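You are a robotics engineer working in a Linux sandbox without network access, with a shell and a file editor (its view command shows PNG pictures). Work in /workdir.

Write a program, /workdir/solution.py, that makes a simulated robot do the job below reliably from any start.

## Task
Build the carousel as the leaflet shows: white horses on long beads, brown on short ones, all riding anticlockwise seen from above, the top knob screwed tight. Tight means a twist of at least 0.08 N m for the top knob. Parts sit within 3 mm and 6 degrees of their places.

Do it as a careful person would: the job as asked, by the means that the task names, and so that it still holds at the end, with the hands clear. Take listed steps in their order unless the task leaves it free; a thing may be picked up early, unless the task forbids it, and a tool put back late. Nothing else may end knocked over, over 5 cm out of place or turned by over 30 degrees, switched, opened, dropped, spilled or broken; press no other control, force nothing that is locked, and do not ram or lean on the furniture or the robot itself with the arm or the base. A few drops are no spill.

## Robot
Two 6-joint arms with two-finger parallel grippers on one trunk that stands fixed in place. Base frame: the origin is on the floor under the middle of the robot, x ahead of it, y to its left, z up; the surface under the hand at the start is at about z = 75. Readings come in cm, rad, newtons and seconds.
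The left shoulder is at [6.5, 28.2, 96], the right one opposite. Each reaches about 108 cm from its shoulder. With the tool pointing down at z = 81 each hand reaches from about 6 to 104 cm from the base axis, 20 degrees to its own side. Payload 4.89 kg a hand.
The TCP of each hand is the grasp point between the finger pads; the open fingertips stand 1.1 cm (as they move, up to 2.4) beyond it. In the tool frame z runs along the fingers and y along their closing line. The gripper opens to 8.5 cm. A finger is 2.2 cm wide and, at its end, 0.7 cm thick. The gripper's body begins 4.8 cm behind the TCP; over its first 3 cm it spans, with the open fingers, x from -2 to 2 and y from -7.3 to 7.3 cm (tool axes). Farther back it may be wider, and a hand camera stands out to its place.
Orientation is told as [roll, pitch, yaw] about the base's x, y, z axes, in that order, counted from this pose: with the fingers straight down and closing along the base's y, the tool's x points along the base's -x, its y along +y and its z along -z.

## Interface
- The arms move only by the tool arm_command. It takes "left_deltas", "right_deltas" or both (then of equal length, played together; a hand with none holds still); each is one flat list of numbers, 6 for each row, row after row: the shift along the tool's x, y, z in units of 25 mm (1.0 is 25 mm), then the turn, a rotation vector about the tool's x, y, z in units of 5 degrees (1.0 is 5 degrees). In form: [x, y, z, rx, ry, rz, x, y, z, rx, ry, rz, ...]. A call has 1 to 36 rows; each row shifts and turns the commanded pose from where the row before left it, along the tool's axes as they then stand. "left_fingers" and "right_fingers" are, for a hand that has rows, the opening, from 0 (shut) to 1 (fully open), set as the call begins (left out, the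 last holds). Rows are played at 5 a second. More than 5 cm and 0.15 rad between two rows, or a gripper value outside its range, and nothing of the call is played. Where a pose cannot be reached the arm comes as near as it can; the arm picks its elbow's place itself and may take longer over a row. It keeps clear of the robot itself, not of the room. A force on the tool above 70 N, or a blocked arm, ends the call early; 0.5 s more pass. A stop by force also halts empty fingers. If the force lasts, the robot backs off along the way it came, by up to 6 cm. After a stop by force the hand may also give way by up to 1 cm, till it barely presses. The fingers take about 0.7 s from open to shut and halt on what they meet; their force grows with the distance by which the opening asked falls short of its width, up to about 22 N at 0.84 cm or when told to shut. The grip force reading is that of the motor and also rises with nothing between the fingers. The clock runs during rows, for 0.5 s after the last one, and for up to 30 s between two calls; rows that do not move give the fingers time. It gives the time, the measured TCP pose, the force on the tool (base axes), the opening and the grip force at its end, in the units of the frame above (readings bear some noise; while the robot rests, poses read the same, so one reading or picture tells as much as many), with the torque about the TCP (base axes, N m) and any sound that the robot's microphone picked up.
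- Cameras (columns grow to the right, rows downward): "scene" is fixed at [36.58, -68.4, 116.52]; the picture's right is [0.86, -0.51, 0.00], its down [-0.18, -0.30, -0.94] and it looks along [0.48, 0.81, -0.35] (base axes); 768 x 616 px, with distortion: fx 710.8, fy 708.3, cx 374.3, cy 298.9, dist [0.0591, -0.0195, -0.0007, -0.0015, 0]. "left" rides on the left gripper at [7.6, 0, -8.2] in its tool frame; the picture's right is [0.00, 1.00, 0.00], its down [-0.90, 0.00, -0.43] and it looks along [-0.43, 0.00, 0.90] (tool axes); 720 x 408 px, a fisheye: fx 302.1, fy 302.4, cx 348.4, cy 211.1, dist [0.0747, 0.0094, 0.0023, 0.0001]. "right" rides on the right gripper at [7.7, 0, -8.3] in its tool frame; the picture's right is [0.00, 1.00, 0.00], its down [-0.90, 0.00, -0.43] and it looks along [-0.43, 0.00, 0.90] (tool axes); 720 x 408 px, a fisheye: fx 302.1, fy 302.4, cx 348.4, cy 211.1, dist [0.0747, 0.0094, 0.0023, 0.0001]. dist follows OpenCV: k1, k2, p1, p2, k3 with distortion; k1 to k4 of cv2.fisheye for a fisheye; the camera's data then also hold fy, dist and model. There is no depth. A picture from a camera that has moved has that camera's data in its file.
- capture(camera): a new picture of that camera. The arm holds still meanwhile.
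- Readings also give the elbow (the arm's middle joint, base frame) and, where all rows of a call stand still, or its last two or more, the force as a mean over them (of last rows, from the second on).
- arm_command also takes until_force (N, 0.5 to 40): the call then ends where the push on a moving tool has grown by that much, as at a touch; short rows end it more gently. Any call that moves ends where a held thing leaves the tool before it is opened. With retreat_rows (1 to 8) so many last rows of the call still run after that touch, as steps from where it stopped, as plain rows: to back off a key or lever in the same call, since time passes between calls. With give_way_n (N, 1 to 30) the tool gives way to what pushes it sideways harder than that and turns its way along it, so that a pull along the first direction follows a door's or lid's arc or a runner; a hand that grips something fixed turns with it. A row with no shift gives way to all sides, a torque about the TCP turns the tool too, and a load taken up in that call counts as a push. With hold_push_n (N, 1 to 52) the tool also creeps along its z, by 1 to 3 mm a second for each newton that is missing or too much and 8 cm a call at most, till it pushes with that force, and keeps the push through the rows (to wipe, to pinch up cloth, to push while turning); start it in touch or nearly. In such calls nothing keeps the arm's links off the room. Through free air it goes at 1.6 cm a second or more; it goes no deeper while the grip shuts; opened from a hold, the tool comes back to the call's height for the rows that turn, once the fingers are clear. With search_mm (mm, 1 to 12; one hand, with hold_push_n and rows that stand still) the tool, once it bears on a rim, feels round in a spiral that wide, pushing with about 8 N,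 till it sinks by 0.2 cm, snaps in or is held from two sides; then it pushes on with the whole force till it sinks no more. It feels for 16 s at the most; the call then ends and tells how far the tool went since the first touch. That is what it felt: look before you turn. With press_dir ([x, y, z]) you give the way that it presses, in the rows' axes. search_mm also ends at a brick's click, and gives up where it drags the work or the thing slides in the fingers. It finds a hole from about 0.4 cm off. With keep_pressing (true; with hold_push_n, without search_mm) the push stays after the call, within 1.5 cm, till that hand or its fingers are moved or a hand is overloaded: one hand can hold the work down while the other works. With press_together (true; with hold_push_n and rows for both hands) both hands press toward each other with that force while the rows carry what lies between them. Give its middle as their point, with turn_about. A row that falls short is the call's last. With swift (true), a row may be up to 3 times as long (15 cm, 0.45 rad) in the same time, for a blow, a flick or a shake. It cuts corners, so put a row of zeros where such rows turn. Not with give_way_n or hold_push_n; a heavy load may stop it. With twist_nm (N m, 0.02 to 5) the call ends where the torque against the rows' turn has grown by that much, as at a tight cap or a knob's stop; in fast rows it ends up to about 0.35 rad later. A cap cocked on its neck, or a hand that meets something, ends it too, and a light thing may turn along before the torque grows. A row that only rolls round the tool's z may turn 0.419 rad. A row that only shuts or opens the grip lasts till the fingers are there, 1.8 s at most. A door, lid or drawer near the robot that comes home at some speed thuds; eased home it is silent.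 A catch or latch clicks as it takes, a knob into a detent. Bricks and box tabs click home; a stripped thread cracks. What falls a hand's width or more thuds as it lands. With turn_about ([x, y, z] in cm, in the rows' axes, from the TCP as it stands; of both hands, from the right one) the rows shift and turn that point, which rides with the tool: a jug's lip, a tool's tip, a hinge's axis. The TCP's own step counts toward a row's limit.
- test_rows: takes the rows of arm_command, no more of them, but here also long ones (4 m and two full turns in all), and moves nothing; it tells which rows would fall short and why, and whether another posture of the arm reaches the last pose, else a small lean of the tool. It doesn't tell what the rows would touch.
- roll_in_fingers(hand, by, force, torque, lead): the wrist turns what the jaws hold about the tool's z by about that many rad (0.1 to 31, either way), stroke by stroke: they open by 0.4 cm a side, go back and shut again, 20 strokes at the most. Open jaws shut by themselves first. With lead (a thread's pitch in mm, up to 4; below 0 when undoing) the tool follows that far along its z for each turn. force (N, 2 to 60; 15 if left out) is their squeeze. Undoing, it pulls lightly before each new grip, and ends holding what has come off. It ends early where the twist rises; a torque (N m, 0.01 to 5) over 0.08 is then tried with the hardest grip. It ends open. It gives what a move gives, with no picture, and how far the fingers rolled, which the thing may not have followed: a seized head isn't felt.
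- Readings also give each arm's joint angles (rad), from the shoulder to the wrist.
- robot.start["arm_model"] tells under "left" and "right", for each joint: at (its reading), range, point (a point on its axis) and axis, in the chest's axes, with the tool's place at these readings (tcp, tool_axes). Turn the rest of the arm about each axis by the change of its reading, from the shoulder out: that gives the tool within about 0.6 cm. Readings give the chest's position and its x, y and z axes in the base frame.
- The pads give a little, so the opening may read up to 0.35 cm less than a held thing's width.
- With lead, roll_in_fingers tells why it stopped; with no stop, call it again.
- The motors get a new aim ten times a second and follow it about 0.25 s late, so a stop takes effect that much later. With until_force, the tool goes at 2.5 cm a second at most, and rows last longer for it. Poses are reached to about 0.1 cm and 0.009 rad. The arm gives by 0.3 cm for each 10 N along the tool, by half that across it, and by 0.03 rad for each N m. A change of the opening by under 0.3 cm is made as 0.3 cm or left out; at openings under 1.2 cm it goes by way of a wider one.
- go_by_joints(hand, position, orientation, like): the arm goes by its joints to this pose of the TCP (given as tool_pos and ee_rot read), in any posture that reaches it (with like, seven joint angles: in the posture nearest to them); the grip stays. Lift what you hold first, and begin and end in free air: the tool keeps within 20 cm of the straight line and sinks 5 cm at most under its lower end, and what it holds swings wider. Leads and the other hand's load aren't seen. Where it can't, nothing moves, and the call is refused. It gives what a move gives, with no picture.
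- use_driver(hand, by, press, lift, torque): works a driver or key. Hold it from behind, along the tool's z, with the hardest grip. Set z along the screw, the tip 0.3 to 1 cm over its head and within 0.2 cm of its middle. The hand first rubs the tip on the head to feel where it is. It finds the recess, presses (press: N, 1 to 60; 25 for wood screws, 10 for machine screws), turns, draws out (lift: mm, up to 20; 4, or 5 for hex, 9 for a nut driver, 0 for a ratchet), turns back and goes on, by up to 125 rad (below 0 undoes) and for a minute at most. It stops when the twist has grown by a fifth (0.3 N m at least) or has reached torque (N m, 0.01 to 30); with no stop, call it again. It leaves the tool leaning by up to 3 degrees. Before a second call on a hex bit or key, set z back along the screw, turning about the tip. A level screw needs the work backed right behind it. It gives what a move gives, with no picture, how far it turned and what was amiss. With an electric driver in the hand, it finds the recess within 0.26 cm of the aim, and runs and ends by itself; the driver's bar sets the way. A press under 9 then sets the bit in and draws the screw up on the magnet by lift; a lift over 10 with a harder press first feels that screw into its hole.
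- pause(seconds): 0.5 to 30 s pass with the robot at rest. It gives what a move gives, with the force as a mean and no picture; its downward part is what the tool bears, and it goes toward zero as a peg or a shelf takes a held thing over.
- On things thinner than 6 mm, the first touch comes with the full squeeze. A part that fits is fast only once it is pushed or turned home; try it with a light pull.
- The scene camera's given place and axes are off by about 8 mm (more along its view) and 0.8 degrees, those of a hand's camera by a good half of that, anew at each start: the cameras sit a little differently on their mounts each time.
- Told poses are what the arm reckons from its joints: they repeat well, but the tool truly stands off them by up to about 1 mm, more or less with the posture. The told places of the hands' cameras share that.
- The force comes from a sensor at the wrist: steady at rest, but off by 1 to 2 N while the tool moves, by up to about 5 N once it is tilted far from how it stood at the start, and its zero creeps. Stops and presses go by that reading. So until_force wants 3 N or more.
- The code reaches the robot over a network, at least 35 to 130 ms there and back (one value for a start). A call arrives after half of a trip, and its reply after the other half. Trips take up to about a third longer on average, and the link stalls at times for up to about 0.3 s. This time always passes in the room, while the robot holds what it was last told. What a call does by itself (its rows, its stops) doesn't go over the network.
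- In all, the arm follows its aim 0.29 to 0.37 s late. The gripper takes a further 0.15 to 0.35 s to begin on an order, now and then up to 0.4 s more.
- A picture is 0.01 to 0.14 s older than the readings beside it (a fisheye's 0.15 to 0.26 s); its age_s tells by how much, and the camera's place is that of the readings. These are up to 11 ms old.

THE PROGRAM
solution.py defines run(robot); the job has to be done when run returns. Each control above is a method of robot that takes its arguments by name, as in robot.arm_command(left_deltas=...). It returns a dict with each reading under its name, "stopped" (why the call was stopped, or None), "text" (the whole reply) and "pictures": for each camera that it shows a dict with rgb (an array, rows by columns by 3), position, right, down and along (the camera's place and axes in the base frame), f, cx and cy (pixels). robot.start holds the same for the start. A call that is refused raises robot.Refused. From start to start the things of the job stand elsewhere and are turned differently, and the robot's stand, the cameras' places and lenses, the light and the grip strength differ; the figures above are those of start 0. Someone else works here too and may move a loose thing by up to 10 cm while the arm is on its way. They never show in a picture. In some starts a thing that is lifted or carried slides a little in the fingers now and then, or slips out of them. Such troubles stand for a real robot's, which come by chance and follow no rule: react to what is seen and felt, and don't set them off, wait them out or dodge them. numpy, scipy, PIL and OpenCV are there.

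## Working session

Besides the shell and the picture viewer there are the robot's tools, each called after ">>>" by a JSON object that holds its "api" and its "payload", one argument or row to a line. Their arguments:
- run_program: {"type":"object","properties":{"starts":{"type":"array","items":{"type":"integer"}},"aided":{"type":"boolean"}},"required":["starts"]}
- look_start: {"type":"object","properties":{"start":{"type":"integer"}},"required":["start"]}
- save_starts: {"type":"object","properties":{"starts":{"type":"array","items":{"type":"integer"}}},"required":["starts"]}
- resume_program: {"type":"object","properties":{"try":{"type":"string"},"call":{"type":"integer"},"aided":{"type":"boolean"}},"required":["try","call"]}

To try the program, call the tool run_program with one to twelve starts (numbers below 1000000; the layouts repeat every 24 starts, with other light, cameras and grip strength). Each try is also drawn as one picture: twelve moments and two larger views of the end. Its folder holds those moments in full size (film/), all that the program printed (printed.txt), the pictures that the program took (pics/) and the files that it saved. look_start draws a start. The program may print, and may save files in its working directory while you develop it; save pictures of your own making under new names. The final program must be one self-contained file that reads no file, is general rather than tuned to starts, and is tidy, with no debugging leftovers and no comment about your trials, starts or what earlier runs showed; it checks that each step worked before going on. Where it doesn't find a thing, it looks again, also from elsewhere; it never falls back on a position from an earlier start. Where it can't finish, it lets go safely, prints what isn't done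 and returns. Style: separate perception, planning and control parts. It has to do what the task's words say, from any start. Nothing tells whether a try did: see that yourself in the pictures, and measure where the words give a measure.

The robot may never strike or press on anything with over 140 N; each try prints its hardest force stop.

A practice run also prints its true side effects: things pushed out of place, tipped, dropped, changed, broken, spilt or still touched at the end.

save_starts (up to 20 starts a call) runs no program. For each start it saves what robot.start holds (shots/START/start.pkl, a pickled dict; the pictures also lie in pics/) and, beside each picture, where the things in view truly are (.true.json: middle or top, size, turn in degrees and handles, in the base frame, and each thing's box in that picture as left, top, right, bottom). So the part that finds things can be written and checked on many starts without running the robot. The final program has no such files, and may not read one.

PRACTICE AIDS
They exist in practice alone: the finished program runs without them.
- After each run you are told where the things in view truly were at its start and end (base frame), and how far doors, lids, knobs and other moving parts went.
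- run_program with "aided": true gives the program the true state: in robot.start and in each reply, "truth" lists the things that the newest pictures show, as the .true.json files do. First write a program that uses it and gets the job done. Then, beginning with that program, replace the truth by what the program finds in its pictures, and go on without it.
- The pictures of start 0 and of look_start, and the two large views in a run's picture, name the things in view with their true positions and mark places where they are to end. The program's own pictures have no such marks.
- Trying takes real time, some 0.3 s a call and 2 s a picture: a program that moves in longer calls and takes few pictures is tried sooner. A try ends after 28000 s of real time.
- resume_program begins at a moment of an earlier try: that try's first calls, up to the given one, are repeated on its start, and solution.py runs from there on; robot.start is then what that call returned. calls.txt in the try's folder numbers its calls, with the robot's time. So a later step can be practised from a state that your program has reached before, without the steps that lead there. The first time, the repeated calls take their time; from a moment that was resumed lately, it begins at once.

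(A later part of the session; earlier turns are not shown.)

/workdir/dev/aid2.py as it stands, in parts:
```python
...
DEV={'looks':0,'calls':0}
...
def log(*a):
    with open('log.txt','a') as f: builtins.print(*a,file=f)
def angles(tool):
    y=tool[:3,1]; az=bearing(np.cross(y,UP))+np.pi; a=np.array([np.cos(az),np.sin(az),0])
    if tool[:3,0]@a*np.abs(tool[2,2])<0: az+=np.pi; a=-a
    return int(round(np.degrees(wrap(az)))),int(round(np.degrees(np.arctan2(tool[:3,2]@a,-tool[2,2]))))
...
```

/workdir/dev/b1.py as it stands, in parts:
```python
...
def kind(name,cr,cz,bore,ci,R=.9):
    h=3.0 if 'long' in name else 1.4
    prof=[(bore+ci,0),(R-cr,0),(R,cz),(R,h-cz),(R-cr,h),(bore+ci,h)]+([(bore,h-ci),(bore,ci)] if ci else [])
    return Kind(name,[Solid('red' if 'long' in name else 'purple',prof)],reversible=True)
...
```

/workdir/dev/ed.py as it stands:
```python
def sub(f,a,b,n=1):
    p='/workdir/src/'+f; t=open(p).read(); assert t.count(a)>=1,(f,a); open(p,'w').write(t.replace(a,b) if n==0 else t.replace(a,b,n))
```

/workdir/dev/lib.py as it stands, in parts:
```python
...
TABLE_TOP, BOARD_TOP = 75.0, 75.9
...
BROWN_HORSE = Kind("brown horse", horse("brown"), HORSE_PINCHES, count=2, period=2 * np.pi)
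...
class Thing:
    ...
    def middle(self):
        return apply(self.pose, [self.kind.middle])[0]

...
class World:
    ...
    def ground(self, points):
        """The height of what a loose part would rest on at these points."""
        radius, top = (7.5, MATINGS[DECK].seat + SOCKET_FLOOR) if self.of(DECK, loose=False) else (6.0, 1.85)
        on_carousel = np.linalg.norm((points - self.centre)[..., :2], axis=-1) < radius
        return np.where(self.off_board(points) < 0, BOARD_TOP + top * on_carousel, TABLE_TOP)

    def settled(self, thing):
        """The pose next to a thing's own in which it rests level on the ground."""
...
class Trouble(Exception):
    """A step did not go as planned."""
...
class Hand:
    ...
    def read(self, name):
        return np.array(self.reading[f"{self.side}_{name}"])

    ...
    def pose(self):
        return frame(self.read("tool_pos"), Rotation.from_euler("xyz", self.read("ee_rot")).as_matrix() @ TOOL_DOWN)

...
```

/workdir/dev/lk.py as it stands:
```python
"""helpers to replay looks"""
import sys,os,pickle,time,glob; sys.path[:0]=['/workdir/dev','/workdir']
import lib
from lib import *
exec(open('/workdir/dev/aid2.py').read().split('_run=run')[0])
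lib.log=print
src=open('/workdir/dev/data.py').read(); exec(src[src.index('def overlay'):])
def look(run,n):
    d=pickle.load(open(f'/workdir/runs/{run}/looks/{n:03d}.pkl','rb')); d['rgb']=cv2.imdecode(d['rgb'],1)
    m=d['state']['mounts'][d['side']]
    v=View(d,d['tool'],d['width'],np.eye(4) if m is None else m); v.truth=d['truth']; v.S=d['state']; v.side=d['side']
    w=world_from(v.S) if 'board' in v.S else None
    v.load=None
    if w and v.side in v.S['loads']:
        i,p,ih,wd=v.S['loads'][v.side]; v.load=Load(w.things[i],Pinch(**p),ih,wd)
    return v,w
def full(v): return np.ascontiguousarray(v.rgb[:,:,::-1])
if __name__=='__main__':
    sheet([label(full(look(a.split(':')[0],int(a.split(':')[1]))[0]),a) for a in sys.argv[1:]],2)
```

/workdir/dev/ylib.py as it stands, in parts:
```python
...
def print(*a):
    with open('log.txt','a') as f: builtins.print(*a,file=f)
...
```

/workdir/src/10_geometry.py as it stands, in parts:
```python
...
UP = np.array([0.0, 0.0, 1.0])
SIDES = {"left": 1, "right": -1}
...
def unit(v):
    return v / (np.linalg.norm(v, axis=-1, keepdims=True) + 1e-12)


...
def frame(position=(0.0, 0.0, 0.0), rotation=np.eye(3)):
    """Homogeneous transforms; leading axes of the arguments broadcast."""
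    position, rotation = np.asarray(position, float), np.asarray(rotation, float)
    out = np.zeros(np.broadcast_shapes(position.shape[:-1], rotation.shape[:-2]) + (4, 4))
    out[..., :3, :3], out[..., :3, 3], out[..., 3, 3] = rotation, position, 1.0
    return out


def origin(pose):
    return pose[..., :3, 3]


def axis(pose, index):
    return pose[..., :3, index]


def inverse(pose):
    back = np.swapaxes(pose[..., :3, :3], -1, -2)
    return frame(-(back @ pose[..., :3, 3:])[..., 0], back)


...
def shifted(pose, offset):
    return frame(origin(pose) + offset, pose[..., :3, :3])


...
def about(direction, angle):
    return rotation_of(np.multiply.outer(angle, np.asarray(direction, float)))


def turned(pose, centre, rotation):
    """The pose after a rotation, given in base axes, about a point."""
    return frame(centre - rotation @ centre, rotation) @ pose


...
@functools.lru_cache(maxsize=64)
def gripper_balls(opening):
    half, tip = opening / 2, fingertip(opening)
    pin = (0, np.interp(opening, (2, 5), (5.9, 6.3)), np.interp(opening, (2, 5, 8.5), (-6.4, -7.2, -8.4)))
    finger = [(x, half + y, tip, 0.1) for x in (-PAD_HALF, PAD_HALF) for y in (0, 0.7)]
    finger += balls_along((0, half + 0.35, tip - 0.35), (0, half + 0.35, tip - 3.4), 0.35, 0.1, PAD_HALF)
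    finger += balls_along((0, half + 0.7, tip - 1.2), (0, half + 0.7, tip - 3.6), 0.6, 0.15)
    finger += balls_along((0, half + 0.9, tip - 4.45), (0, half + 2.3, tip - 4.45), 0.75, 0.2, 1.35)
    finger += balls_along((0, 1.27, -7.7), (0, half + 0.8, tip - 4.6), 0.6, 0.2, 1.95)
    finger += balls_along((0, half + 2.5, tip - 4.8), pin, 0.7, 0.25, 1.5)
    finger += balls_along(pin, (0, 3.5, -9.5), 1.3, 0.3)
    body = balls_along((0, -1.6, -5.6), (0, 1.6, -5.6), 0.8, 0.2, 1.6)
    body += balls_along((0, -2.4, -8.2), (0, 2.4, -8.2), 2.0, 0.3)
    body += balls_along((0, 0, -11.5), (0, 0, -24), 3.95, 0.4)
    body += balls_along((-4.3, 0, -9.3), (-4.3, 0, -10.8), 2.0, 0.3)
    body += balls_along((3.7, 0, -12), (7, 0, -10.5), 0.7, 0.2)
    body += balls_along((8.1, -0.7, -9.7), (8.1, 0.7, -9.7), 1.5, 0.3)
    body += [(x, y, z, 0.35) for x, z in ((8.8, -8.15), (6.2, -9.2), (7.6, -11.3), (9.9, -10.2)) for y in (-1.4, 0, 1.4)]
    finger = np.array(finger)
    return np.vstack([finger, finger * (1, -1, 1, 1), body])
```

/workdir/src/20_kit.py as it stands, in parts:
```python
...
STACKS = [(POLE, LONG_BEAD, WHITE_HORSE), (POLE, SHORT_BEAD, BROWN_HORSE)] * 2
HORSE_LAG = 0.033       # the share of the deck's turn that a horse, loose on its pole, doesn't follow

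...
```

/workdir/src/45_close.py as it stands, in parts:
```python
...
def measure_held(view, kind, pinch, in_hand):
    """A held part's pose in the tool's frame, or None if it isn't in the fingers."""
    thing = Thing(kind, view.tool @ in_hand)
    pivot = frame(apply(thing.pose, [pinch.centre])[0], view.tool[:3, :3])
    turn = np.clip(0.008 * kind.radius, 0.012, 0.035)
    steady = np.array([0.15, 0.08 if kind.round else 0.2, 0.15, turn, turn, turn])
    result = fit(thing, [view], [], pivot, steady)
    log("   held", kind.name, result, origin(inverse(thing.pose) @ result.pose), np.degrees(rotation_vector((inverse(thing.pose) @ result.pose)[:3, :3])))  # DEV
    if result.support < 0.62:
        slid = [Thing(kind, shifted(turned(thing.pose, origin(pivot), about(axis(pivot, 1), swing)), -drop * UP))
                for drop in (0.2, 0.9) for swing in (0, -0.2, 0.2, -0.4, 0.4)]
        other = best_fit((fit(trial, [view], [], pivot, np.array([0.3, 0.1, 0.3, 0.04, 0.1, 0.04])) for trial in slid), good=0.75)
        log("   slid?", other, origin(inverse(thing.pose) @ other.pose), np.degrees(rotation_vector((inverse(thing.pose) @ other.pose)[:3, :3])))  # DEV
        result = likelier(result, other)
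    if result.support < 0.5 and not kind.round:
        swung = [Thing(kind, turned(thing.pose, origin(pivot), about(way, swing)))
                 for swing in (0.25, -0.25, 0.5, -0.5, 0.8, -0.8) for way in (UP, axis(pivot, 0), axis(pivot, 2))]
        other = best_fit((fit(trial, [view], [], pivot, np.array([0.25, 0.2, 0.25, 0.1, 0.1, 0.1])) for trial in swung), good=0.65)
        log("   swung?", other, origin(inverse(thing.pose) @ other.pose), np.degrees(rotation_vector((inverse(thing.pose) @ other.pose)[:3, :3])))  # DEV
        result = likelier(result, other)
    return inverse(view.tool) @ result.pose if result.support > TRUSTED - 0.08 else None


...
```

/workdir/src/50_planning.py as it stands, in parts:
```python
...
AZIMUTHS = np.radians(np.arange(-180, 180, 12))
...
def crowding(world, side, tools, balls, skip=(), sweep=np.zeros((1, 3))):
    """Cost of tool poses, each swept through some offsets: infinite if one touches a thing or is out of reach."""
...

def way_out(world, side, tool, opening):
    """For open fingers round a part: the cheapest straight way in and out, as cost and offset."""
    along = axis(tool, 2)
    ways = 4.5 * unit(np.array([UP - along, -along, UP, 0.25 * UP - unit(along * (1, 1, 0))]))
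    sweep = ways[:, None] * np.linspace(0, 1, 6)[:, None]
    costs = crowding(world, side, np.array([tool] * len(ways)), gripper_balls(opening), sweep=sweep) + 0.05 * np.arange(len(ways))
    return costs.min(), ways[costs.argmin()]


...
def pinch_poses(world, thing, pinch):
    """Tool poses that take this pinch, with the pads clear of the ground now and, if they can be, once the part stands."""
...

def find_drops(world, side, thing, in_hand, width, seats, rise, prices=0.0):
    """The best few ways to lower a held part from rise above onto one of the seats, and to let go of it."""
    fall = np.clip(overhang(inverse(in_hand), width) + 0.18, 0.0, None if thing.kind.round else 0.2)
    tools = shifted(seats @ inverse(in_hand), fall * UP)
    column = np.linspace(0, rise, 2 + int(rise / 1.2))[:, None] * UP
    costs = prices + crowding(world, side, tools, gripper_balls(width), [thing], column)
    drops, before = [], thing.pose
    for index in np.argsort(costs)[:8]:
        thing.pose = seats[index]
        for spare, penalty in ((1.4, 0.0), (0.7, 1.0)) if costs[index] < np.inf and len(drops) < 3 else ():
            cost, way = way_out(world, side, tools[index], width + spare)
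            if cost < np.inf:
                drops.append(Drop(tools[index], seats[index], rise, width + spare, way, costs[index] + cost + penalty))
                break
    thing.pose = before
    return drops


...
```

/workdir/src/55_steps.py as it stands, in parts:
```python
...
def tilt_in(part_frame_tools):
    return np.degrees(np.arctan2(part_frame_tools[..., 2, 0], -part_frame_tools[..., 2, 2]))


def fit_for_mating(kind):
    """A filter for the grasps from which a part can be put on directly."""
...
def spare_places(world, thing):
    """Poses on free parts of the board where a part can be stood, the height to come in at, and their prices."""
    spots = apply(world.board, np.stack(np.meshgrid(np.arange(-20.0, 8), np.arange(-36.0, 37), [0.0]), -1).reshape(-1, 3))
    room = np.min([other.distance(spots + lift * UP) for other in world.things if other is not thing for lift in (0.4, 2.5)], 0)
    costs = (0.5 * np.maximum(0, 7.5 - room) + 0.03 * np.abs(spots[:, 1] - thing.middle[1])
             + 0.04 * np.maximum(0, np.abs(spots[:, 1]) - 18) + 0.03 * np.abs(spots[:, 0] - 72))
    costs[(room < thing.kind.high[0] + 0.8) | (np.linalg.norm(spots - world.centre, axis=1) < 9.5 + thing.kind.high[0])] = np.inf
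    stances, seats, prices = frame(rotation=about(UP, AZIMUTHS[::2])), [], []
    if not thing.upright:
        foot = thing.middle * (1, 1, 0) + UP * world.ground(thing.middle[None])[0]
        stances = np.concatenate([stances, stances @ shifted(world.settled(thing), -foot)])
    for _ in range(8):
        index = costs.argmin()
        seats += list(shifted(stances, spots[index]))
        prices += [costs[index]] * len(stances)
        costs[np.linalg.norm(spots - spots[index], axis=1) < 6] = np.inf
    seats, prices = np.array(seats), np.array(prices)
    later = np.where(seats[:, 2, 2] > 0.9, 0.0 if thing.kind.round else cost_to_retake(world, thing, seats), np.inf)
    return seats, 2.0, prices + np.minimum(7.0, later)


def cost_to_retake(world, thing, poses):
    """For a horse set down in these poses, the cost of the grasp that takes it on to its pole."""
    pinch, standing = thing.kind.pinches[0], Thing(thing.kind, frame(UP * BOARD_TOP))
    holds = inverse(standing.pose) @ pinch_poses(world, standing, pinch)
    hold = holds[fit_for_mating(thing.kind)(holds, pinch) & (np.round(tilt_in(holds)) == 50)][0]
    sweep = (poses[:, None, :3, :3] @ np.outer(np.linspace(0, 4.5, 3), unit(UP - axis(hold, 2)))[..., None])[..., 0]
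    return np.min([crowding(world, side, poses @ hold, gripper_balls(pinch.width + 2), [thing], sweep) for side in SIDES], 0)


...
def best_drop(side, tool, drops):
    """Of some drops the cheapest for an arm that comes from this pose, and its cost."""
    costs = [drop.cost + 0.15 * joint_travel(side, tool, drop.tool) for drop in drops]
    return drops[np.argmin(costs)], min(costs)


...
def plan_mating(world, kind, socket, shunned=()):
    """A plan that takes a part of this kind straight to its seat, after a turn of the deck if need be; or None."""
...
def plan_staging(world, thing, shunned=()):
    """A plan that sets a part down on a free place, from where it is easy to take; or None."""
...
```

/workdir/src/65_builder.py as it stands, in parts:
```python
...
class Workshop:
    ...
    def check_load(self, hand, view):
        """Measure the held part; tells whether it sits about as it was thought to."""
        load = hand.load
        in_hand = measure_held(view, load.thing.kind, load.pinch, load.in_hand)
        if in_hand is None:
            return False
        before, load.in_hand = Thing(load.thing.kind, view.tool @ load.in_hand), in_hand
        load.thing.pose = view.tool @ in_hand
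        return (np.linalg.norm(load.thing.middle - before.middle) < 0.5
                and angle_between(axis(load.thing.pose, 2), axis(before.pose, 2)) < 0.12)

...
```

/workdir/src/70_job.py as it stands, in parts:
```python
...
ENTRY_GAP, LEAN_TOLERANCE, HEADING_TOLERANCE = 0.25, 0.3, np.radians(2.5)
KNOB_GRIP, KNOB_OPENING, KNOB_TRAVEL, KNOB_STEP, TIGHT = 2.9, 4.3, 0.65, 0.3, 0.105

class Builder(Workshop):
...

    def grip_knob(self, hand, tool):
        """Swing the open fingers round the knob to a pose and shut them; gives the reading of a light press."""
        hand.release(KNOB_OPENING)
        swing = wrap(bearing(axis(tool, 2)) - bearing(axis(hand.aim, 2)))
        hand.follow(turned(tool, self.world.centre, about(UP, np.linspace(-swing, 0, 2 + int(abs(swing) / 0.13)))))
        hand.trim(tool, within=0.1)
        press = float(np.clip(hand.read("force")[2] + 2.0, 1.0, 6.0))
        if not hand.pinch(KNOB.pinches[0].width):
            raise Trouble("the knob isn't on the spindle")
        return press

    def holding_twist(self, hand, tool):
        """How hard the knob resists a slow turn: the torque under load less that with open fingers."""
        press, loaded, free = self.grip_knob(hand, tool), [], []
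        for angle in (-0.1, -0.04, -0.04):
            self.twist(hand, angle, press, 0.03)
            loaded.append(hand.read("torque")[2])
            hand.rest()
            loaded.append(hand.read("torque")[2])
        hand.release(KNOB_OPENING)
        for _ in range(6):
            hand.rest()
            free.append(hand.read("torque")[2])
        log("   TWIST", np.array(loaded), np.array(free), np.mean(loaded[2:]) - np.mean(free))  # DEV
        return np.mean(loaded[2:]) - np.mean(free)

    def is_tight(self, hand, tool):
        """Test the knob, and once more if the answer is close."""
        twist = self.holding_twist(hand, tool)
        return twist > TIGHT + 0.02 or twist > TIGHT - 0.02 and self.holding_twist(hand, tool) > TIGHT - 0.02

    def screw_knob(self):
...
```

```bash
cd /workdir; grep -n "FETCH deck" -A45 runs/018_start61/log.txt | grep -v "^.*      \.[0-9]" | cut -c1-200 | head -60; cd dev; python lk.py 018_start61:17 018_start61:19
```

```text
86:FETCH deck [96.84 37.61 77.59] left (-12, 50) w 3.2 open 4.7 cost 0.5 [-1.86  0.4   4.08]
88-   LOOK 16 call 73 cpu 24 deck [96.8, 37.6, 77.6] y110 t0 z75.9; pole [79.0, 29.5, 81.2] y-90 t0 z75.9; pole [79.0, 24.5, 81.2] y-90 t0 z75.9
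89-   examine deck [sup 0.78 n 272] [-0.04  0.   -0.03]
90-   near pole [sup 0.00 n 0]
91-   near pole [sup 0.00 n 0]
96-LINE UP deck None (1, 50) cost 0.6 open 4.7 [-1.91 -0.02  4.08] 8
98-   LOOK 17 call 81 cpu 25 deck [78.2, 4.3, 96.9] y114 t0 z95.1; pole [79.0, 14.5, 81.2] y-90 t0 z75.9; horse [71.4, 5.3, 78.7] y132 t0 z75.9
99-   held deck [sup 0.23 n 318] [ 0.06 -0.25 -0.1 ] [-0.43 -0.18  0.14]
100-   slid? [sup 0.24 n 320] [ 0.06 -0.26 -0.12] [-0.5  -0.22  0.19]
101-   spindle [sup 0.45 n 60] [90.09  4.54 94.1 ]
102-LINE UP deck None (1, 50) cost 0.7 open 4.5 [-1.91 -0.02  4.08] 8
104-   LOOK 18 call 84 cpu 26 deck [78.2, 4.3, 96.8] y114 t0 z95.1; pole [79.0, 14.5, 81.2] y-90 t0 z75.9; horse [71.4, 5.3, 78.7] y132 t0 z75.9
105-   held deck [sup 0.23 n 320] [ 0.07 -0.28 -0.11] [-0.4  -0.21  0.31]
106-   slid? [sup 0.26 n 299] [ 0.02  0.12 -0.15] [-6.28 -0.92 -1.53]
107-   spindle [sup 0.52 n 62] [90.09  4.53 94.1 ]
108-LINE UP deck None (1, 50) cost 0.7 open 4.5 [-1.91 -0.02  4.08] 8
110-   LOOK 19 call 87 cpu 27 deck [78.1, 4.3, 98.4] y114 t0 z96.6; pole [79.0, 14.5, 81.2] y-90 t0 z75.9; horse [71.4, 5.3, 78.7] y132 t0 z75.9
111-   held deck [sup 0.24 n 319] [ 0.09 -0.26 -0.08] [-0.34 -0.23  0.16]
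112-   slid? [sup 0.24 n 321] [ 0.09 -0.27 -0.1 ] [-0.37 -0.25  0.28]
113-   spindle [sup 0.52 n 50] [90.    4.53 94.1 ]
114-LINE UP deck None (1, 50) cost 0.7 open 4.5 [-1.91 -0.02  4.08] 8
116-   LOOK 20 call 90 cpu 28 deck [78.1, 4.3, 98.4] y114 t0 z96.6; pole [79.0, 14.5, 81.2] y-90 t0 z75.9; horse [71.4, 5.3, 78.7] y132 t0 z75.9
117-   held deck [sup 0.23 n 318] [ 0.09 -0.26 -0.09] [-0.3  -0.23  0.2 ]
118-   slid? [sup 0.23 n 321] [ 0.09 -0.27 -0.11] [-0.37 -0.23  0.26]
119-   spindle [sup 0.43 n 50] [90.02  4.56 94.1 ]
120-TROUBLE Mislaid the deck can't be lined up
121-   LOOK 21 call 92 cpu 30 deck [78.1, 4.3, 98.4] y114 t0 z96.6; pole [79.0, 14.5, 81.2] y-90 t0 z75.9; horse [71.4, 5.3, 78.7] y132 t0 z75.9
122-   held deck [sup 0.24 n 319] [ 0.09 -0.26 -0.08] [-0.33 -0.24  0.23]
123-   slid? [sup 0.24 n 321] [ 0.09 -0.28 -0.1 ] [-0.4  -0.26  0.27]
124-ASIDE deck [71.07 40.51 75.9 ] (-137, 50) cost 2.6
126-   LOOK 22 call 96 cpu 31 deck [70.9, 40.3, 79.6] y-24 t0 z77.9; horse [70.6, 30.6, 78.7] y-172 t0 z75.9; pole [79.0, 29.5, 81.2] y-90 t0 z75.9
127-   held deck [sup 0.24 n 313] [-0.02 -0.18 -0.1 ] [-0.5  -0.22  0.04]
128-   slid? [sup 0.23 n 313] [ 0.03 -0.23 -0.11] [-0.05  0.52  0.94]
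129-ASIDE deck [71.07 40.51 75.9 ] (-137, 50) cost 1.5
131-   LOOK 23 call 99 cpu 32 deck [70.9, 40.3, 79.6] y-24 t0 z77.9; horse [70.6, 30.6, 78.7] y-172 t0 z75.9; pole [79.0, 29.5, 81.2] y-90 t0 z75.9
--
185:FETCH deck [70.98 40.39 77.6 ] left (-144, 50) w 3.2 open 4.7 cost 0.5 [0.  0.  4.5]
187-   LOOK 35 call 142 cpu 48 deck [70.9, 40.4, 77.6] y-24 t0 z75.9; horse [70.6, 30.6, 78.7] y-172 t0 z75.9; pole [79.0, 29.5, 81.2] y-90 t0 z75.9
188-   examine deck [sup 0.73 n 192] [-0.02  0.11 -0.02]
195-LINE UP deck None (9, 50) cost 0.8 open 4.6 [-1.89 -0.29  4.08] 8
197-   LOOK 36 call 152 cpu 49 deck [78.2, 2.7, 96.9] y123 t0 z95.1; horse [71.4, 5.3, 78.7] y132 t0 z75.9; pole [79.0, 14.5, 81.2] y-90 t0 z75.9
198-   held deck [sup 0.73 n 286] [-0.27 -0.1  -0.1 ] [-0.18  0.35 -6.19]
199-   spindle [sup 0.47 n 56] [90.11  4.54 94.1 ]
206-   peck [0. 0. 0.] depth 1.81 [-0.08 -0.09 -1.81]
211-   home [-0.03 -0.04 -0.1 ]
214-   LOOK 37 call 166 cpu 49 deck [90.1, 4.5, 79.8] y123 t0 z78.1; horse [91.2, -7.6, 78.7] y45 t0 z75.9; pole [79.0, 14.5, 81.2] y-90 t0 z75.9
215-   deck [sup 0.79 n 258] [90.12  4.54 78.  ] 0.27954013970214703
216-   seated deck [sup 0.81 n 259] [ 0.01  0.   -0.15] [ 0.04 -0.34 -0.01]
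217-WORLD call 166 [90.12  4.54 75.9 ] canopy [ 91.6 -23.   78.1]; column [74.1 15.  80.1]; pole [79.1 24.5 81.2]; pole [79.1 29.5 81.2]; pole [79.1 19.6 81.2]; pole [79.1 14.5 81.2]; white horse [71.
218-FETCH column [74.08 15.05 80.09] left (12, 30) w 2.7 open 4.2 cost 0.2 [-1.14 -0.24  4.35]
220-   LOOK 38 call 169 cpu 50 column [74.0, 15.0, 80.1] y49 t0 z75.9; pole [79.0, 14.5, 81.2] y-90 t0 z75.9; bead [69.2, 14.4, 77.4] y-38 t0 z75.9
221-   examine column [sup 0.64 n 70] [-0.06 -0.05  0.03]
226-LINE UP column None (6, 30) cost 0.3 open 4.2 [-1.17 -0.12  4.34] 8
228-   LOOK 39 call 176 cpu 50 column [85.0, 4.0, 99.2] y43 t0 z95.0; deck [90.1, 4.5, 79.8] y123 t0 z78.1; pole [79.0, 14.5, 81.2] y-90 t0 z75.9
229-   held column [sup 0.76 n 80] [0.03 0.03 0.1 ] [ 0.27 -0.2   0.  ]
230-   spindle [sup 0.78 n 29] [90.05  4.53 94.1 ]
```

View /workdir/v/a.png

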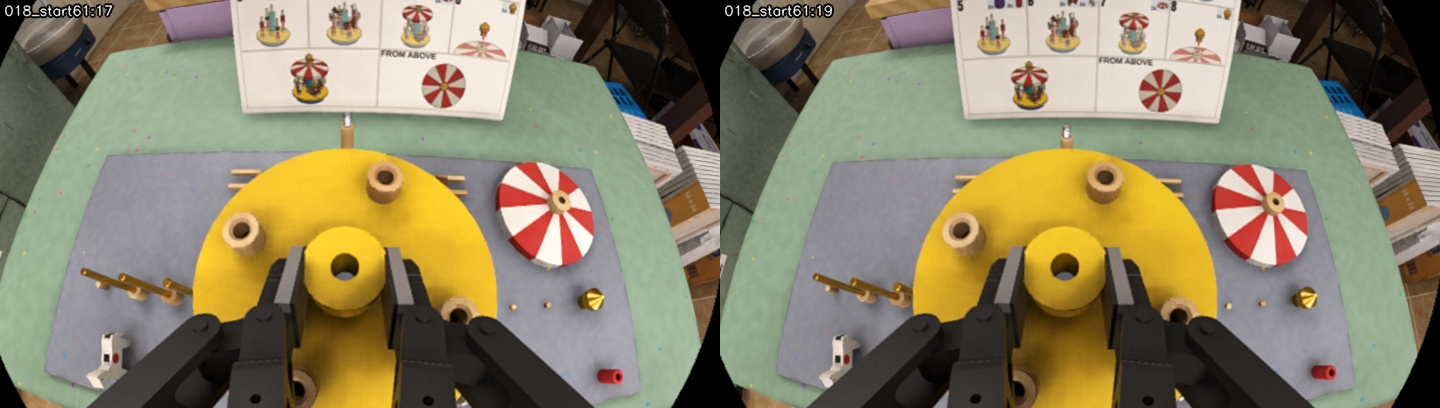

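```bash
cd /workdir; rm -rf src_old4; cp -r src src_old4; cd dev; cat > e_1.py <<'EOF'
from ed import sub
sub('45_close.py','if result.support < 0.5 and not kind.round:','if result.support < 0.5 and kind.period:')
# leeway for drops
sub('10_geometry.py','def gripper_balls(opening):\n','def gripper_balls(opening, leeway=0.0):\n')
sub('10_geometry.py','    return np.vstack([finger, finger * (1, -1, 1, 1), body])','    return np.vstack([finger, finger * (1, -1, 1, 1), body]) - (0, 0, 0, leeway)')
sub('50_planning.py','def way_out(world, side, tool, opening):','def way_out(world, side, tool, opening, leeway=0.0):')
sub('50_planning.py','''    costs = crowding(world, side, np.array([tool] * len(ways)), gripper_balls(opening), sweep=sweep) + 0.05 * np.arange(len(ways))
''','''    costs = crowding(world, side, np.array([tool] * len(ways)), gripper_balls(opening, leeway), sweep=sweep)
    costs += 0.05 * np.arange(len(ways))
''')
sub('50_planning.py','def find_drops(world, side, thing, in_hand, width, seats, rise, prices=0.0):','def find_drops(world, side, thing, in_hand, width, seats, rise, prices=0.0, leeway=0.0):')
sub('50_planning.py','tools, gripper_balls(width), [thing], column)','tools, gripper_balls(width, leeway), [thing], column)')
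sub('50_planning.py','cost, way = way_out(world, side, tools[index], width + spare)','cost, way = way_out(world, side, tools[index], width + spare, leeway)')
sub('65_builder.py','''        load = hand.load
        drops = find_drops(self.world, hand.side, load.thing, load.in_hand, load.width, *destination)
        if not drops:
            raise Trouble("the part can't be set down as it is held")
        return best_drop(hand.side, hand.aim, drops)[0]
''','''        """How to set the held part on one of some seats; if need be with less room to spare than was planned."""
        load = hand.load
        for leeway in (0.0, 0.15, 0.3, 0.5):
            drops = find_drops(self.world, hand.side, load.thing, load.in_hand, load.width, *destination, leeway=leeway)
            if drops:
                log("   leeway", leeway) if leeway else None  # DEV
                return best_drop(hand.side, hand.aim, drops)[0]
        raise Trouble("the part can't be set down as it is held")
''')
sub('55_steps.py','''    stances, seats, prices = frame(rotation=about(UP, AZIMUTHS[::2])), [], []
    if not thing.upright:
        foot = thing.middle * (1, 1, 0) + UP * world.ground(thing.middle[None])[0]
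        stances = np.concatenate([stances, stances @ shifted(world.settled(thing), -foot)])
    for _ in range(8):
        index = costs.argmin()
        seats += list(shifted(stances, spots[index]))
        prices += [costs[index]] * len(stances)
        costs[np.linalg.norm(spots - spots[index], axis=1) < 6] = np.inf
    seats, prices = np.array(seats), np.array(prices)
    later = np.where(seats[:, 2, 2] > 0.9, 0.0 if thing.kind.round else cost_to_retake(world, thing, seats), np.inf)
    return seats, 2.0, prices + np.minimum(7.0, later)


def cost_to_retake(world, thing, poses):
    """For a horse set down in these poses, the cost of the grasp that takes it on to its pole."""
    pinch, standing = thing.kind.pinches[0], Thing(thing.kind, frame(UP * BOARD_TOP))
    holds = inverse(standing.pose) @ pinch_poses(world, standing, pinch)
    hold = holds[fit_for_mating(thing.kind)(holds, pinch) & (np.round(tilt_in(holds)) == 50)][0]
    sweep = (poses[:, None, :3, :3] @ np.outer(np.linspace(0, 4.5, 3), unit(UP - axis(hold, 2)))[..., None])[..., 0]
    return np.min([crowding(world, side, poses @ hold, gripper_balls(pinch.width + 2), [thing], sweep) for side in SIDES], 0)
''','''    spins, places, prices = frame(rotation=about(UP, AZIMUTHS[::2])), [], []
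    for _ in range(8):
        index = costs.argmin()
        places += list(shifted(spins, spots[index]))
        prices += [costs[index]] * len(spins)
        costs[np.linalg.norm(spots - spots[index], axis=1) < 6] = np.inf
    seats = np.array(places)
    later = np.zeros(len(seats)) if thing.kind.round else cost_to_retake(world, thing, seats)
    if thing.upright:
        return seats, 2.0, prices + later
    lying = seats @ shifted(world.settled(thing), -thing.middle * (1, 1, 0) - UP * world.ground(thing.middle[None])[0])
    return np.concatenate([seats, lying]), 2.0, np.r_[prices + later, prices + cost_to_retake(world, thing, lying) + 5.0]


def cost_to_retake(world, thing, poses):
    """For a part set down in these poses, alike but for place and yaw, the cost of the grasp that takes it on."""
    pinch, resting = thing.kind.pinches[0], Thing(thing.kind, poses[0])
    holds = inverse(resting.pose) @ pinch_poses(world, resting, pinch)
    holds = holds[(fit_for_mating(thing.kind) if resting.upright else fit_for_standing)(holds, pinch)]
    tools = poses @ holds[np.argmin(np.abs(tilt_in(holds) - 50))]
    sweep = unit(UP - axis(tools, 2))[:, None] * np.linspace(0, 4.5, 3)[:, None]
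    costs = [crowding(world, side, tools, gripper_balls(pinch.width + 2), [thing], sweep) for side in SIDES]
    return np.minimum(7.0, np.min(costs, 0))
''')
EOF
PYTHONPATH=. python e_1.py; cd ..; python build.py 99 dev/aid2.py; cd dev; cat > r3.py <<'EOF'
from lk import *
for n in (17,19,21):
    v,w=look('018_start61',n); L=v.load
    t0=time.time(); measure_held(v,L.thing.kind,L.pinch,L.in_hand); print(time.time()-t0)
lib.log=lambda *a:None
v,w=look('018_start71',87)
t=[t for t in w.things if t.loose and t.kind is BROWN_HORSE][0]
p0=t.pose.copy()
for flip in (0,1):
  t.pose=p0
  if flip: t.pose=w.settled(Thing(t.kind,turned(t.pose,t.middle,about(axis(t.pose,0),np.pi))))
  w.turn_to_come=1.5
  for k in range(4):
    sock=3
    t0=time.time(); m=plan_mating(w,BROWN_HORSE,sock)
    if m: print('MATE',m.grasp.side,angles(m.grasp.tool),m.cost,m.turn,time.time()-t0); break
    p=plan_staging(w,t)
    ih=inverse(p.grasp.tool)@p.pose
    d,c=best_drop(p.grasp.side,p.grasp.tool,find_drops(w,p.grasp.side,t,ih,p.grasp.pinch.width,*spare_places(w,t)))
    print(flip,p.grasp.side,angles(p.grasp.tool),'w %.1f cost %.1f'%(p.grasp.pinch.width,p.cost),'->',origin(d.part),axis(d.part,2),angles(d.tool),'%.1f'%c,time.time()-t0)
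    t.pose=d.part
EOF
python r3.py
```

```text
   held deck [sup 0.23 n 318] [ 0.06 -0.25 -0.1 ] [-0.43 -0.18  0.15]
   slid? [sup 0.74 n 278] [ 0.07 -0.28 -0.13] [-0.44 -0.05 -9.23]
1.0505764484405518
   held deck [sup 0.24 n 319] [ 0.09 -0.26 -0.08] [-0.34 -0.23  0.17]
   slid? [sup 0.24 n 318] [ 0.09 -0.28 -0.1 ] [-0.37 -0.25  0.28]
   swung? [sup 0.74 n 278] [ 0.11 -0.28 -0.1 ] [-0.36 -0.02 -9.24]
1.244044542312622
   held deck [sup 0.24 n 319] [ 0.09 -0.26 -0.08] [-0.33 -0.25  0.23]
   slid? [sup 0.24 n 321] [ 0.09 -0.28 -0.1 ] [-0.39 -0.26  0.27]
   swung? [sup 0.75 n 278] [ 0.11 -0.28 -0.1 ] [-0.37 -0.01 -9.25]
1.294353723526001
0 right (-152, -11) w 5.1 cost 1.3 -> [72.05 -5.42 76.65] [-0.77  0.64 -0.  ] (-44, -11) 6.1 9.911640644073486
MATE left (140, -30) 3.4641817550261305 1.571052873771488 0.055161476135253906
1 left (-148, -45) w 5.1 cost 1.0 -> [68.98  2.47 75.9 ] [0. 0. 1.] (-126, 45) 2.7 2.229975461959839
MATE right (54, 50) 3.598477758067863 1.571052873771488 0.03037118911743164
```

```bash
cd /workdir; ls runs/018_start61 | grep -v state_; cat dev/h2.py; for s in 61 62 67 59 50 69 65; do echo $s; grep "TWIST\|stroke" runs/018_start$s/log.txt | tail -3 | cut -c1-220; done
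```

```text
calls.txt
film
film.png
log.txt
looks
pics
printed.txt
solution.py
"""pole/horse errors per look, keyed to sockets that follow the deck's unwrapped turn, with the events between"""
import pickle,glob,sys,numpy as np,re
run=sys.argv[1]; ev={}; cur=[]
for l in open(run+'/log.txt'):
    if l.startswith(('FETCH','DRAG','TROUBLE','LINE')): cur.append(' '.join(l.split()[:3] if l[0]=='F' else l.split()[:5]))
    if l.startswith('   LOOK'): ev[int(l.split()[1])]=cur; cur=[]
last=None; pend=[]
for f in sorted(glob.glob(run+'/looks/*.pkl')):
    d=pickle.load(open(f,'rb')); T=d['truth']; n=int(f[-7:-4]); pend+=ev.get(n,[])
    D=[t for t in T if 'deck' in t['name']]
    if not D or not 79<D[0]['centre'][2]<80.5: continue
    c=np.array(D[0]['centre'][:2]); y=D[0]['yaw']-45; out=[]
    for k in range(4):
        a=np.radians(y+90*k); r=np.array([np.cos(a),np.sin(a)]); tg=np.array([-r[1],r[0]]); s=c+5.2*r; o={}
        for t in T:
            p=np.array(t['centre'][:2])
            if np.linalg.norm(p-s)<1 and t['centre'][2]<86:
                if 'pole' in t['name']: o[0]='P%+.0f%+.0f/t%d'%(10*(p-s)@r,10*(p-s)@tg,t.get('tilt',0))
                if 'bead' in t['name']: o[1]='b'
                if 'horse' in t['name']: o[2]='H%+d'%round((t['yaw']-y-90*k-90+180)%360-180)
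        out.append('%-16s'%' '.join(o[i] for i in sorted(o)))
    if any(o.strip() for o in out) and n>=int(sys.argv[2]): print(n,'%4d'%D[0]['yaw'],'|'.join(out),'; '.join(pend)[:70])
    pend=[]
61
   stroke height 96.27 press 3.4 [0.09, 0.06, 0.08, -0.01, 0.0, -0.02, -0.01] False
   stroke height 96.19 press 3.2 [0.06, 0.1, 0.09, 0.04, 0.05, -0.02, -0.01] True
   TWIST [0.37 0.28 0.29 0.25 0.29 0.24] [0.03 0.01 0.02 0.03 0.03 0.02] 0.2441666666666667
62
   stroke height 96.05 press 3.5 [0.06, 0.04, 0.02, 0.06, -0.02, 0.04, 0.01] False
   stroke height 96.05 press 3.2 [0.05, 0.05, 0.03, 0.01, -0.01, 0.02, 0.01] True
   TWIST [0.13 0.08 0.22 0.17 0.32 0.28] [0.03 0.01 0.04 0.04 0.03 0.03] 0.2175
67
   stroke height 96.23 press 4.2 [0.02, 0.04, 0.07, 0.0, 0.0, 0.06, 0.0, 0.02, 0.05] True
   TWIST [0.17 0.09 0.14 0.11 0.11 0.07] [0.02 0.02 0.   0.02 0.04 0.03] 0.08583333333333333
   TWIST [0.26 0.23 0.18 0.15 0.2  0.12] [0.03 0.03 0.03 0.04 0.04 0.04] 0.1275
59
   stroke height 96.14 press 1.7 [-0.09, -0.16, -0.16, -0.11, -0.06, 0.02, 0.09] True
   TWIST [-0.04 -0.07 -0.01 -0.06  0.01 -0.01] [-0.13 -0.11 -0.12 -0.12 -0.1  -0.11] 0.09749999999999999
   TWIST [ 0.07  0.05  0.03 -0.01 -0.03 -0.07] [-0.12 -0.13 -0.14 -0.15 -0.13 -0.14] 0.115
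50
   stroke height 96.57 press 1.2 [0.05, 0.06, -0.03, -0.07, -0.14, -0.24, -0.22] False
   stroke height 96.57 press 1.7 [0.09, 0.02, 0.03, 0.0, -0.14, -0.24, -0.22] stopped in row 3 (right hand): the torque grew by the amount asked; the commanded pose is now the measured one
   TWIST [0.24 0.18 0.23 0.16 0.2  0.16] [-0.15 -0.14 -0.15 -0.15 -0.15 -0.13] 0.3325
69
   stroke height 96.06 press 2.9 [-0.01, -0.02, 0.02, -0.02, -0.01, -0.03, -0.01] False
   stroke height 96.06 press 2.5 [0.01, 0.03, -0.03, 0.06, -0.01, -0.03, -0.01] True
   TWIST [0.09 0.05 0.13 0.1  0.08 0.06] [-0.04 -0.06 -0.06 -0.04 -0.03 -0.04] 0.1375
65
   stroke height 96.05 press 2.3 [0.01, 0.0, 0.02, 0.02, 0.04, 0.03, 0.07, 0.04, 0.06] True
   TWIST [0.17 0.12 0.14 0.11 0.16 0.13] [0.03 0.04 0.03 0.03 0.03 0.04] 0.10166666666666668
   TWIST [0.23 0.1  0.35 0.31 0.09 0.05] [0.03 0.02 0.01 0.01 0.01 0.03] 0.18166666666666664
```

```bash
cd /workdir; for s in 61 62 67 59; do echo $s; python dev/h2.py runs/018_start$s 0 | grep "H[+-]" | cut -c1-130 | awk 'NR%2==1'; done
```

```text
61
72  179 P-0+0/t0 b      |P+0-1/t1 b H+7  |P+0-1/t0 b      |P+0-1/t0 b       
74  179 P-0+0/t0 b      |P+0-1/t1 b H+7  |P+0-1/t0 b      |P+0-1/t0 b       LINE UP brown horse 3
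76  179 P-0+0/t0 b H+6  |P+0-1/t1 b H+7  |P+0-1/t0 b      |P-0+0/t0 b       DRAG 2 left (-60, 30)
78  -91 P+0-2/t3 b H+4  |P+0-1/t1 b H+3  |P+0-1/t0 b      |P-0+0/t0 b       LINE UP white horse 2
80  -91 P+0-2/t3 b H+4  |P+0-1/t1 b H+3  |P+0-1/t0 b      |P-0+0/t0 b H+3   FETCH brown horse
82  -91 P+0-2/t3 b H+4  |P+0-1/t1 b H+3  |P+0-1/t0 b      |P-0+0/t0 b H+3   
84    0 P-2-4/t4 b H+1  |P+0+0/t0 b H+1  |P+0-0/t0 b      |P+0-1/t0 b H+1   FETCH brown horse
86    0 P-2-2/t4 b H+1  |P+0+0/t0 b H+1  |P+0-0/t0 b H+0  |P-0-1/t0 b H+2   
88    0 P-2-2/t4 b H+1  |P+0+0/t0 b H+1  |P+0-0/t0 b H+0  |P-0-1/t0 b H+2   
90    0 P-2-2/t4 b H+1  |P+0+0/t0 b H+1  |P+0-0/t0 b H+0  |P-0-1/t0 b H+2   
92    0 P+0-0/t0 b H+3  |P+0+0/t0 b H+2  |P+0-0/t0 b H+0  |P+0+0/t0 b H+2   FETCH canopy [
94    0 P+0-0/t0 b H+3  |P+0+0/t0 b H+2  |P+0-0/t0 b H+0  |P+0+0/t0 b H+2   
96    0 P+0-0/t0 b H+3  |P+0+0/t0 b H+2  |P+0-0/t0 b H+0  |P+0+0/t0 b H+2   LINE UP knob None (40,
98    0 P+0-0/t0 b H+3  |P+0+0/t0 b H+2  |P+0-0/t0 b H+0  |P+0+0/t0 b H+2   
62
49  -89 P-2-0/t1 b H+6  |P+0+1/t0 b      |P+0+1/t0 b      |P-0-0/t0 b       
51  -89 P-2-0/t1 b H+6  |P+0+1/t0 b      |P+0+1/t0 b      |P-0-0/t0 b       LINE UP brown horse 1
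53  -89 P-2-0/t1 b H+6  |P+0+1/t0 b      |P+0+1/t0 b      |P-0-3/t3 b H+6   
55  -89 P-2-0/t1 b H+6  |P+0+1/t0 b      |P+0+1/t0 b      |P-0-3/t3 b H+6   
57  -89 P-2-0/t1 b H+6  |P+0+1/t0 b      |P+0+1/t0 b      |P-0-3/t3 b H+6   DRAG 0 left (-60, 30)
59   -2 P-0-0/t1 b H+3  |P+0+0/t0 b      |P-0-0/t0 b      |P-0-2/t3 b H+5   LINE UP white horse 0
61   -2 P-0-0/t1 b H+3  |P+0-1/t0 b      |P-0-0/t0 b H+3  |P-0-0/t2 b H+5   DRAG 3 left (-60, 30)
63  111 P-1-0/t0 b H+1  |P+0+0/t0 b      |P-1-0/t0 b H+3  |P-2-2/t3 b H+2   LINE UP brown horse 3
65  111 P-0-1/t0 b H+1  |P-2-2/t3 b H-1  |P+0+0/t0 b H+3  |P-1-1/t3 b H+2   
67  113 P-0-1/t0 b H+0  |P-1-2/t3 b H-1  |P-0-1/t0 b H+3  |P-0-3/t2 b H+2   
69  113 P-0-1/t0 b H+1  |P-1-2/t3 b H-1  |P-0+0/t0 b H+3  |P-0-1/t0 b H+3   
71  114 P-0-1/t0 b H+0  |P-0-1/t0 b H+0  |P+1-0/t0 b H+3  |P-0-1/t0 b H+2   
73  114 P-0-1/t0 b H+0  |P-0-1/t0 b H+0  |P+1-0/t0 b H+3  |P-0-1/t0 b H+2   LINE UP canopy None (44,
75  114 P-0-1/t0 b H+0  |P-0-1/t0 b H+0  |P+1-0/t0 b H+3  |P+1-0/t0 b H+2   FETCH knob [
77  114 P-0-1/t0 b H+0  |P-0-1/t0 b H+0  |P+1-0/t0 b H+3  |P+1-0/t0 b H+2   
67
53  -90 P-0-1/t0 b H+6  |P-0+1/t0 b      |P-0+1/t0 b      |P+0-0/t0 b       
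55  -90 P-0-1/t0 b H+6  |P-0+1/t0 b      |P-0+1/t0 b      |P+0-0/t0 b       
57  -90 P-0-1/t0 b H+6  |P-0+1/t0 b      |P-0+1/t0 b      |P+0-0/t0 b       FETCH brown horse
59  -90 P-0-1/t0 b H+6  |P-0+1/t0 b      |P-0+1/t0 b      |P+0-0/t0 b H+6   
61   -1 P-0-1/t1 b H+2  |P+0-1/t0 b      |P-0+0/t0 b      |P-0-3/t4 b H+2   FETCH white horse
63   -1 P-1-1/t1 b H+2  |P+1+0/t0 b      |P-1-1/t1 b H+3  |P-0-3/t3 b H+2   
65   -1 P-1-1/t1 b H+2  |P+1+0/t0 b      |P-1-1/t1 b H+3  |P-0-3/t3 b H+2   
67   -1 P-1-1/t1 b H+2  |P+1+0/t0 b      |P-1-1/t1 b H+3  |P-0-3/t3 b H+2   DRAG 3 left (-60, 30)
69   89 P-0-1/t0 b H+0  |P-0+0/t0 b      |P+0-1/t0 b H+1  |P-0-4/t4 b H+0   LINE UP brown horse 3
71   89 P-0-1/t0 b H+0  |P-0+0/t0 b H+1  |P+0-1/t0 b H+1  |P-0-4/t4 b H+0   
73   90 P-0-1/t0 b H+0  |P-0+1/t0 b H+1  |P+0+0/t0 b H+1  |P+0-3/t3 b H+0   
75   90 P-0-1/t0 b H+1  |P-0+1/t0 b H+1  |P+0+0/t0 b H+1  |P+1-1/t0 b H+0   
77   90 P-0-1/t0 b H+1  |P-0+1/t0 b H+1  |P+0+0/t0 b H+1  |P+1-1/t0 b H+0   FETCH canopy [
79   90 P+0+0/t0 b H+1  |P+0-0/t0 b H+1  |P-0-1/t0 b H+1  |P+0-0/t0 b H+0   
81   90 P+0+0/t0 b H+1  |P+0-0/t0 b H+1  |P-0-1/t0 b H+1  |P+0-0/t0 b H+0   LINE UP knob None (40,
83   90 P-0-1/t0 b H+0  |P+0-0/t0 b H+1  |P+0-1/t0 b H+1  |P-0-1/t0 b H+0   
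59
51  -90 P-0-1/t2 b H+6  |P+0-0/t0 b      |P-0-1/t0 b      |P-0+1/t0 b       
53  -90 P-0-1/t2 b H+6  |P+0-0/t0 b      |P-0-1/t0 b      |P-0+1/t0 b       LINE UP brown horse 1
55  -91 P-1-1/t1 b H+6  |P+0-1/t0 b      |P-0+0/t0 b      |P+2-2/t4 b H+5   FETCH white horse
57  -91 P-1-1/t1 b H+6  |P+0-1/t0 b      |P-0+0/t0 b      |P+2-2/t4 b H+5   
59    0 P-2-1/t1 b H+3  |P+0+0/t0 b      |P+0-0/t0 b      |P+1-4/t3 b H+3   FETCH white horse
61    0 P-1-1/t1 b H+3  |P+0+0/t0 b      |P+0-0/t0 b H+3  |P+1-2/t2 b H+3   
63    0 P-1-1/t1 b H+3  |P+0+0/t0 b      |P+0-0/t0 b H+3  |P+1-2/t2 b H+3   
65    0 P-1-1/t1 b H+3  |P+0+0/t0 b      |P+0-0/t0 b H+3  |P+1-2/t2 b H+3   DRAG 3 left (-60, 45)
67   90 P-0-1/t0 b H+1  |P-0+1/t0 b      |P-0-1/t0 b H+2  |P+0-0/t1 b H+1   LINE UP brown horse 3
69   90 P-0-1/t0 b H+2  |P-1+0/t1 b H+0  |P-0+1/t0 b H+2  |P+0-0/t0 b H+1   
71   90 P-0-1/t0 b H+2  |P-1+0/t1 b H+0  |P-0+1/t0 b H+2  |P+0-0/t0 b H+1   
73   90 P-0-1/t0 b H+2  |P-1+0/t1 b H+0  |P-0+1/t0 b H+2  |P+0-0/t0 b H+1   FETCH canopy [
75   90 P-0-1/t0 b H+2  |P-1+0/t1 b H+0  |P-0+1/t0 b H+2  |P+0-0/t0 b H+1   
77   90 P-0-1/t0 b H+2  |P-1+0/t1 b H+0  |P-0+1/t0 b H+2  |P+0-0/t0 b H+1   LINE UP knob None (-2,
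79   90 P-0-1/t0 b H+2  |P-1+0/t1 b H+0  |P-0+1/t0 b H+2  |P+0-0/t0 b H+1   
```

```bash
cd /workdir/dev; cat > e_2.py <<'EOF'
from ed import sub
sub('20_kit.py','HORSE_LAG = 0.033 ','HORSE_LAG = 0.028 ')
sub('70_job.py','''    def grip_knob(self, hand, tool):
        """Swing the open fingers round the knob to a pose and shut them; gives the reading of a light press."""''','''    def grip_knob(self, hand, tool, push=2.0):
        """Swing the open fingers round the knob to a pose and shut them; gives what a push will read as."""''')
sub('70_job.py','press = float(np.clip(hand.read("force")[2] + 2.0, 1.0, 6.0))','press = float(np.clip(hand.read("force")[2], -1.0, 4.0)) + push')
sub('70_job.py','''    def holding_twist(self, hand, tool):''','''    def holding_twist(self, hand, tool, push):''')
sub('70_job.py','self.grip_knob(hand, tool), [], []','self.grip_knob(hand, tool, push), [], []')
sub('70_job.py','''        """Test the knob, and once more if the answer is close."""
        twist = self.holding_twist(hand, tool)
        return twist > TIGHT + 0.02 or twist > TIGHT - 0.02 and self.holding_twist(hand, tool) > TIGHT - 0.02
''','''        """Test the knob; if the answer is close, once more with a firmer push, which holds the base better."""
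        twist = self.holding_twist(hand, tool, 2.0)
        return twist > 1.5 * TIGHT or twist > 0.7 * TIGHT and self.holding_twist(hand, tool, 5.0) > TIGHT
''')
sub('70_job.py','2.9, 4.3, 0.65, 0.3, 0.105','2.9, 4.3, 0.65, 0.3, 0.095')
EOF
PYTHONPATH=. python e_2.py; cat resume.py; cat exp.py; ls ../runs/018_start71/state_*; grep -n "^WORLD" ../runs/018_start71/log.txt | cut -c1-300 | tail -4
```

```text
import glob
def horses(T):
    if isinstance(T,dict): T=T['things']
    D=[t for t in T or [] if 'deck' in t['name']]
    if not D: return ''
    c=np.array(D[0]['centre'][:2]); y=D[0]['yaw']-45; out=[]
    for k in range(4):
        a=np.radians(y+90*k); r=np.array([np.cos(a),np.sin(a)]); tg=np.array([-r[1],r[0]]); s=c+5.2*r; o={}
        for t in T:
            p=np.array(t['centre'][:2])
            if np.linalg.norm(p-s)<1 and t['centre'][2]<86:
                if 'pole' in t['name']: o[0]='P%+.0f%+.0f/t%d'%(10*(p-s)@r,10*(p-s)@tg,t.get('tilt',0))
                if 'horse' in t['name']: o[2]='H%+d'%round((t['yaw']-y-90*k-90+180)%360-180)
        out.append('%-14s'%' '.join(o[i] for i in sorted(o)))
    B=[t for t in T if 'base' in t['name']]
    return 'deck %d %s |'%(D[0]['yaw'],c)+'|'.join(out)+(' base y%d t%d'%(B[0]['yaw'],B[0].get('tilt',0)) if B else '')
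def restore(robot):
    clock=robot.start['clock']; best=None
    for f in glob.glob('/workdir/runs/0[1-9][5-9]_*/state_*.pkl')+glob.glob('/workdir/runs/0[2-9][0-4]_*/state_*.pkl'):
        n=int(f[-8:-4]); c=os.path.dirname(f)+'/calls.txt'
        if not os.path.exists(c): continue
        L=[l.split() for l in open(c) if l.split() and l.split()[0]==str(n)]
        if L and (best is None or abs(float(L[0][1])-clock)<best[0]):
            S=pickle.load(open(f,'rb'))
            if all(np.linalg.norm(origin(S['aims'][s])-robot.start[s+'_tool_pos'])<0.6 for s in SIDES): best=(abs(float(L[0][1])-clock),f,S)
    log('RESUME',clock,best[:2]); S=best[2]
    b=Builder(robot); attach(b,robot); b.world=world_from(S)
    for s,h in b.hands.items(): h.mount,h.aim=S['mounts'][s],S['aims'][s]
    return b
_show=show
def show(h,poses,options):
    _show(h,poses,options)
    s=horses(h.reading.get('truth'))
    if DEV.get('watch'): s=horses(DEV['robot'].capture(camera='scene').get('truth'))
    if s!=DEV.get('last'): log('TRUE',s)
    DEV['last']=s
def run(robot):
    try:
        DEV['robot']=robot
        b=restore(robot); exec(open('/workdir/dev/exp.py').read(),globals(),dict(b=b,robot=robot))
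        b.stand_clear()
    except Exception: log(traceback.format_exc()); print('CRASH')
b.right_poles(); note_world(b)
b.install(CANOPY); note_world(b)
b.install(KNOB); note_world(b)
b.screw_knob()
DEV['watch']=1
../runs/018_start71/state_0034.pkl
../runs/018_start71/state_0093.pkl
../runs/018_start71/state_0115.pkl
../runs/018_start71/state_0242.pkl
../runs/018_start71/state_0333.pkl
../runs/018_start71/state_0390.pkl
../runs/018_start71/state_0438.pkl
299:WORLD call 242 [84.93 -0.63 75.9 ] canopy [ 86.5 -28.1  78.1]; white horse [ 67.1 -13.6  78.7]; white horse [67.3 -6.2 78.7]; brown horse [ 90.  -14.2  78.7]; brown horse [97.  11.4 77.8]; knob [ 64.9 -32.   77.3] lying; long bead [ 64.9 -20.7  77.4]; long bead [65.  10.5 77.4]; short bead [66.8
407:WORLD call 333 [84.96 -0.53 75.9 ] canopy [ 86.5 -28.1  78.1]; white horse [ 67.  -13.6  78.7]; white horse [67.3 -6.2 78.7]; brown horse [97.  11.5 77.8]; brown horse [ 90.  -14.2  78.7]; knob [ 64.9 -32.2  77.3] lying; long bead [ 64.9 -20.7  77.4]; short bead [68.7  8.3 76.6]
480:WORLD call 390 [84.9  -0.57 75.9 ] canopy [ 86.5 -28.1  78.1]; white horse [ 67.  -13.6  78.7]; white horse [67.3 -6.2 78.7]; brown horse [97.  11.5 77.8]; brown horse [ 90.  -14.2  78.7]; knob [ 64.9 -32.2  77.3] lying
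528:WORLD call 438 [84.96 -0.57 75.9 ] canopy [ 86.5 -28.1  78.1]; white horse [ 67.1 -13.6  78.7]; white horse [67.3 -6.2 78.7]; brown horse [97.  11.4 77.8]; brown horse [ 92.3 -14.5  77.3] lying; knob [ 64.9 -32.2  77.3] lying
```

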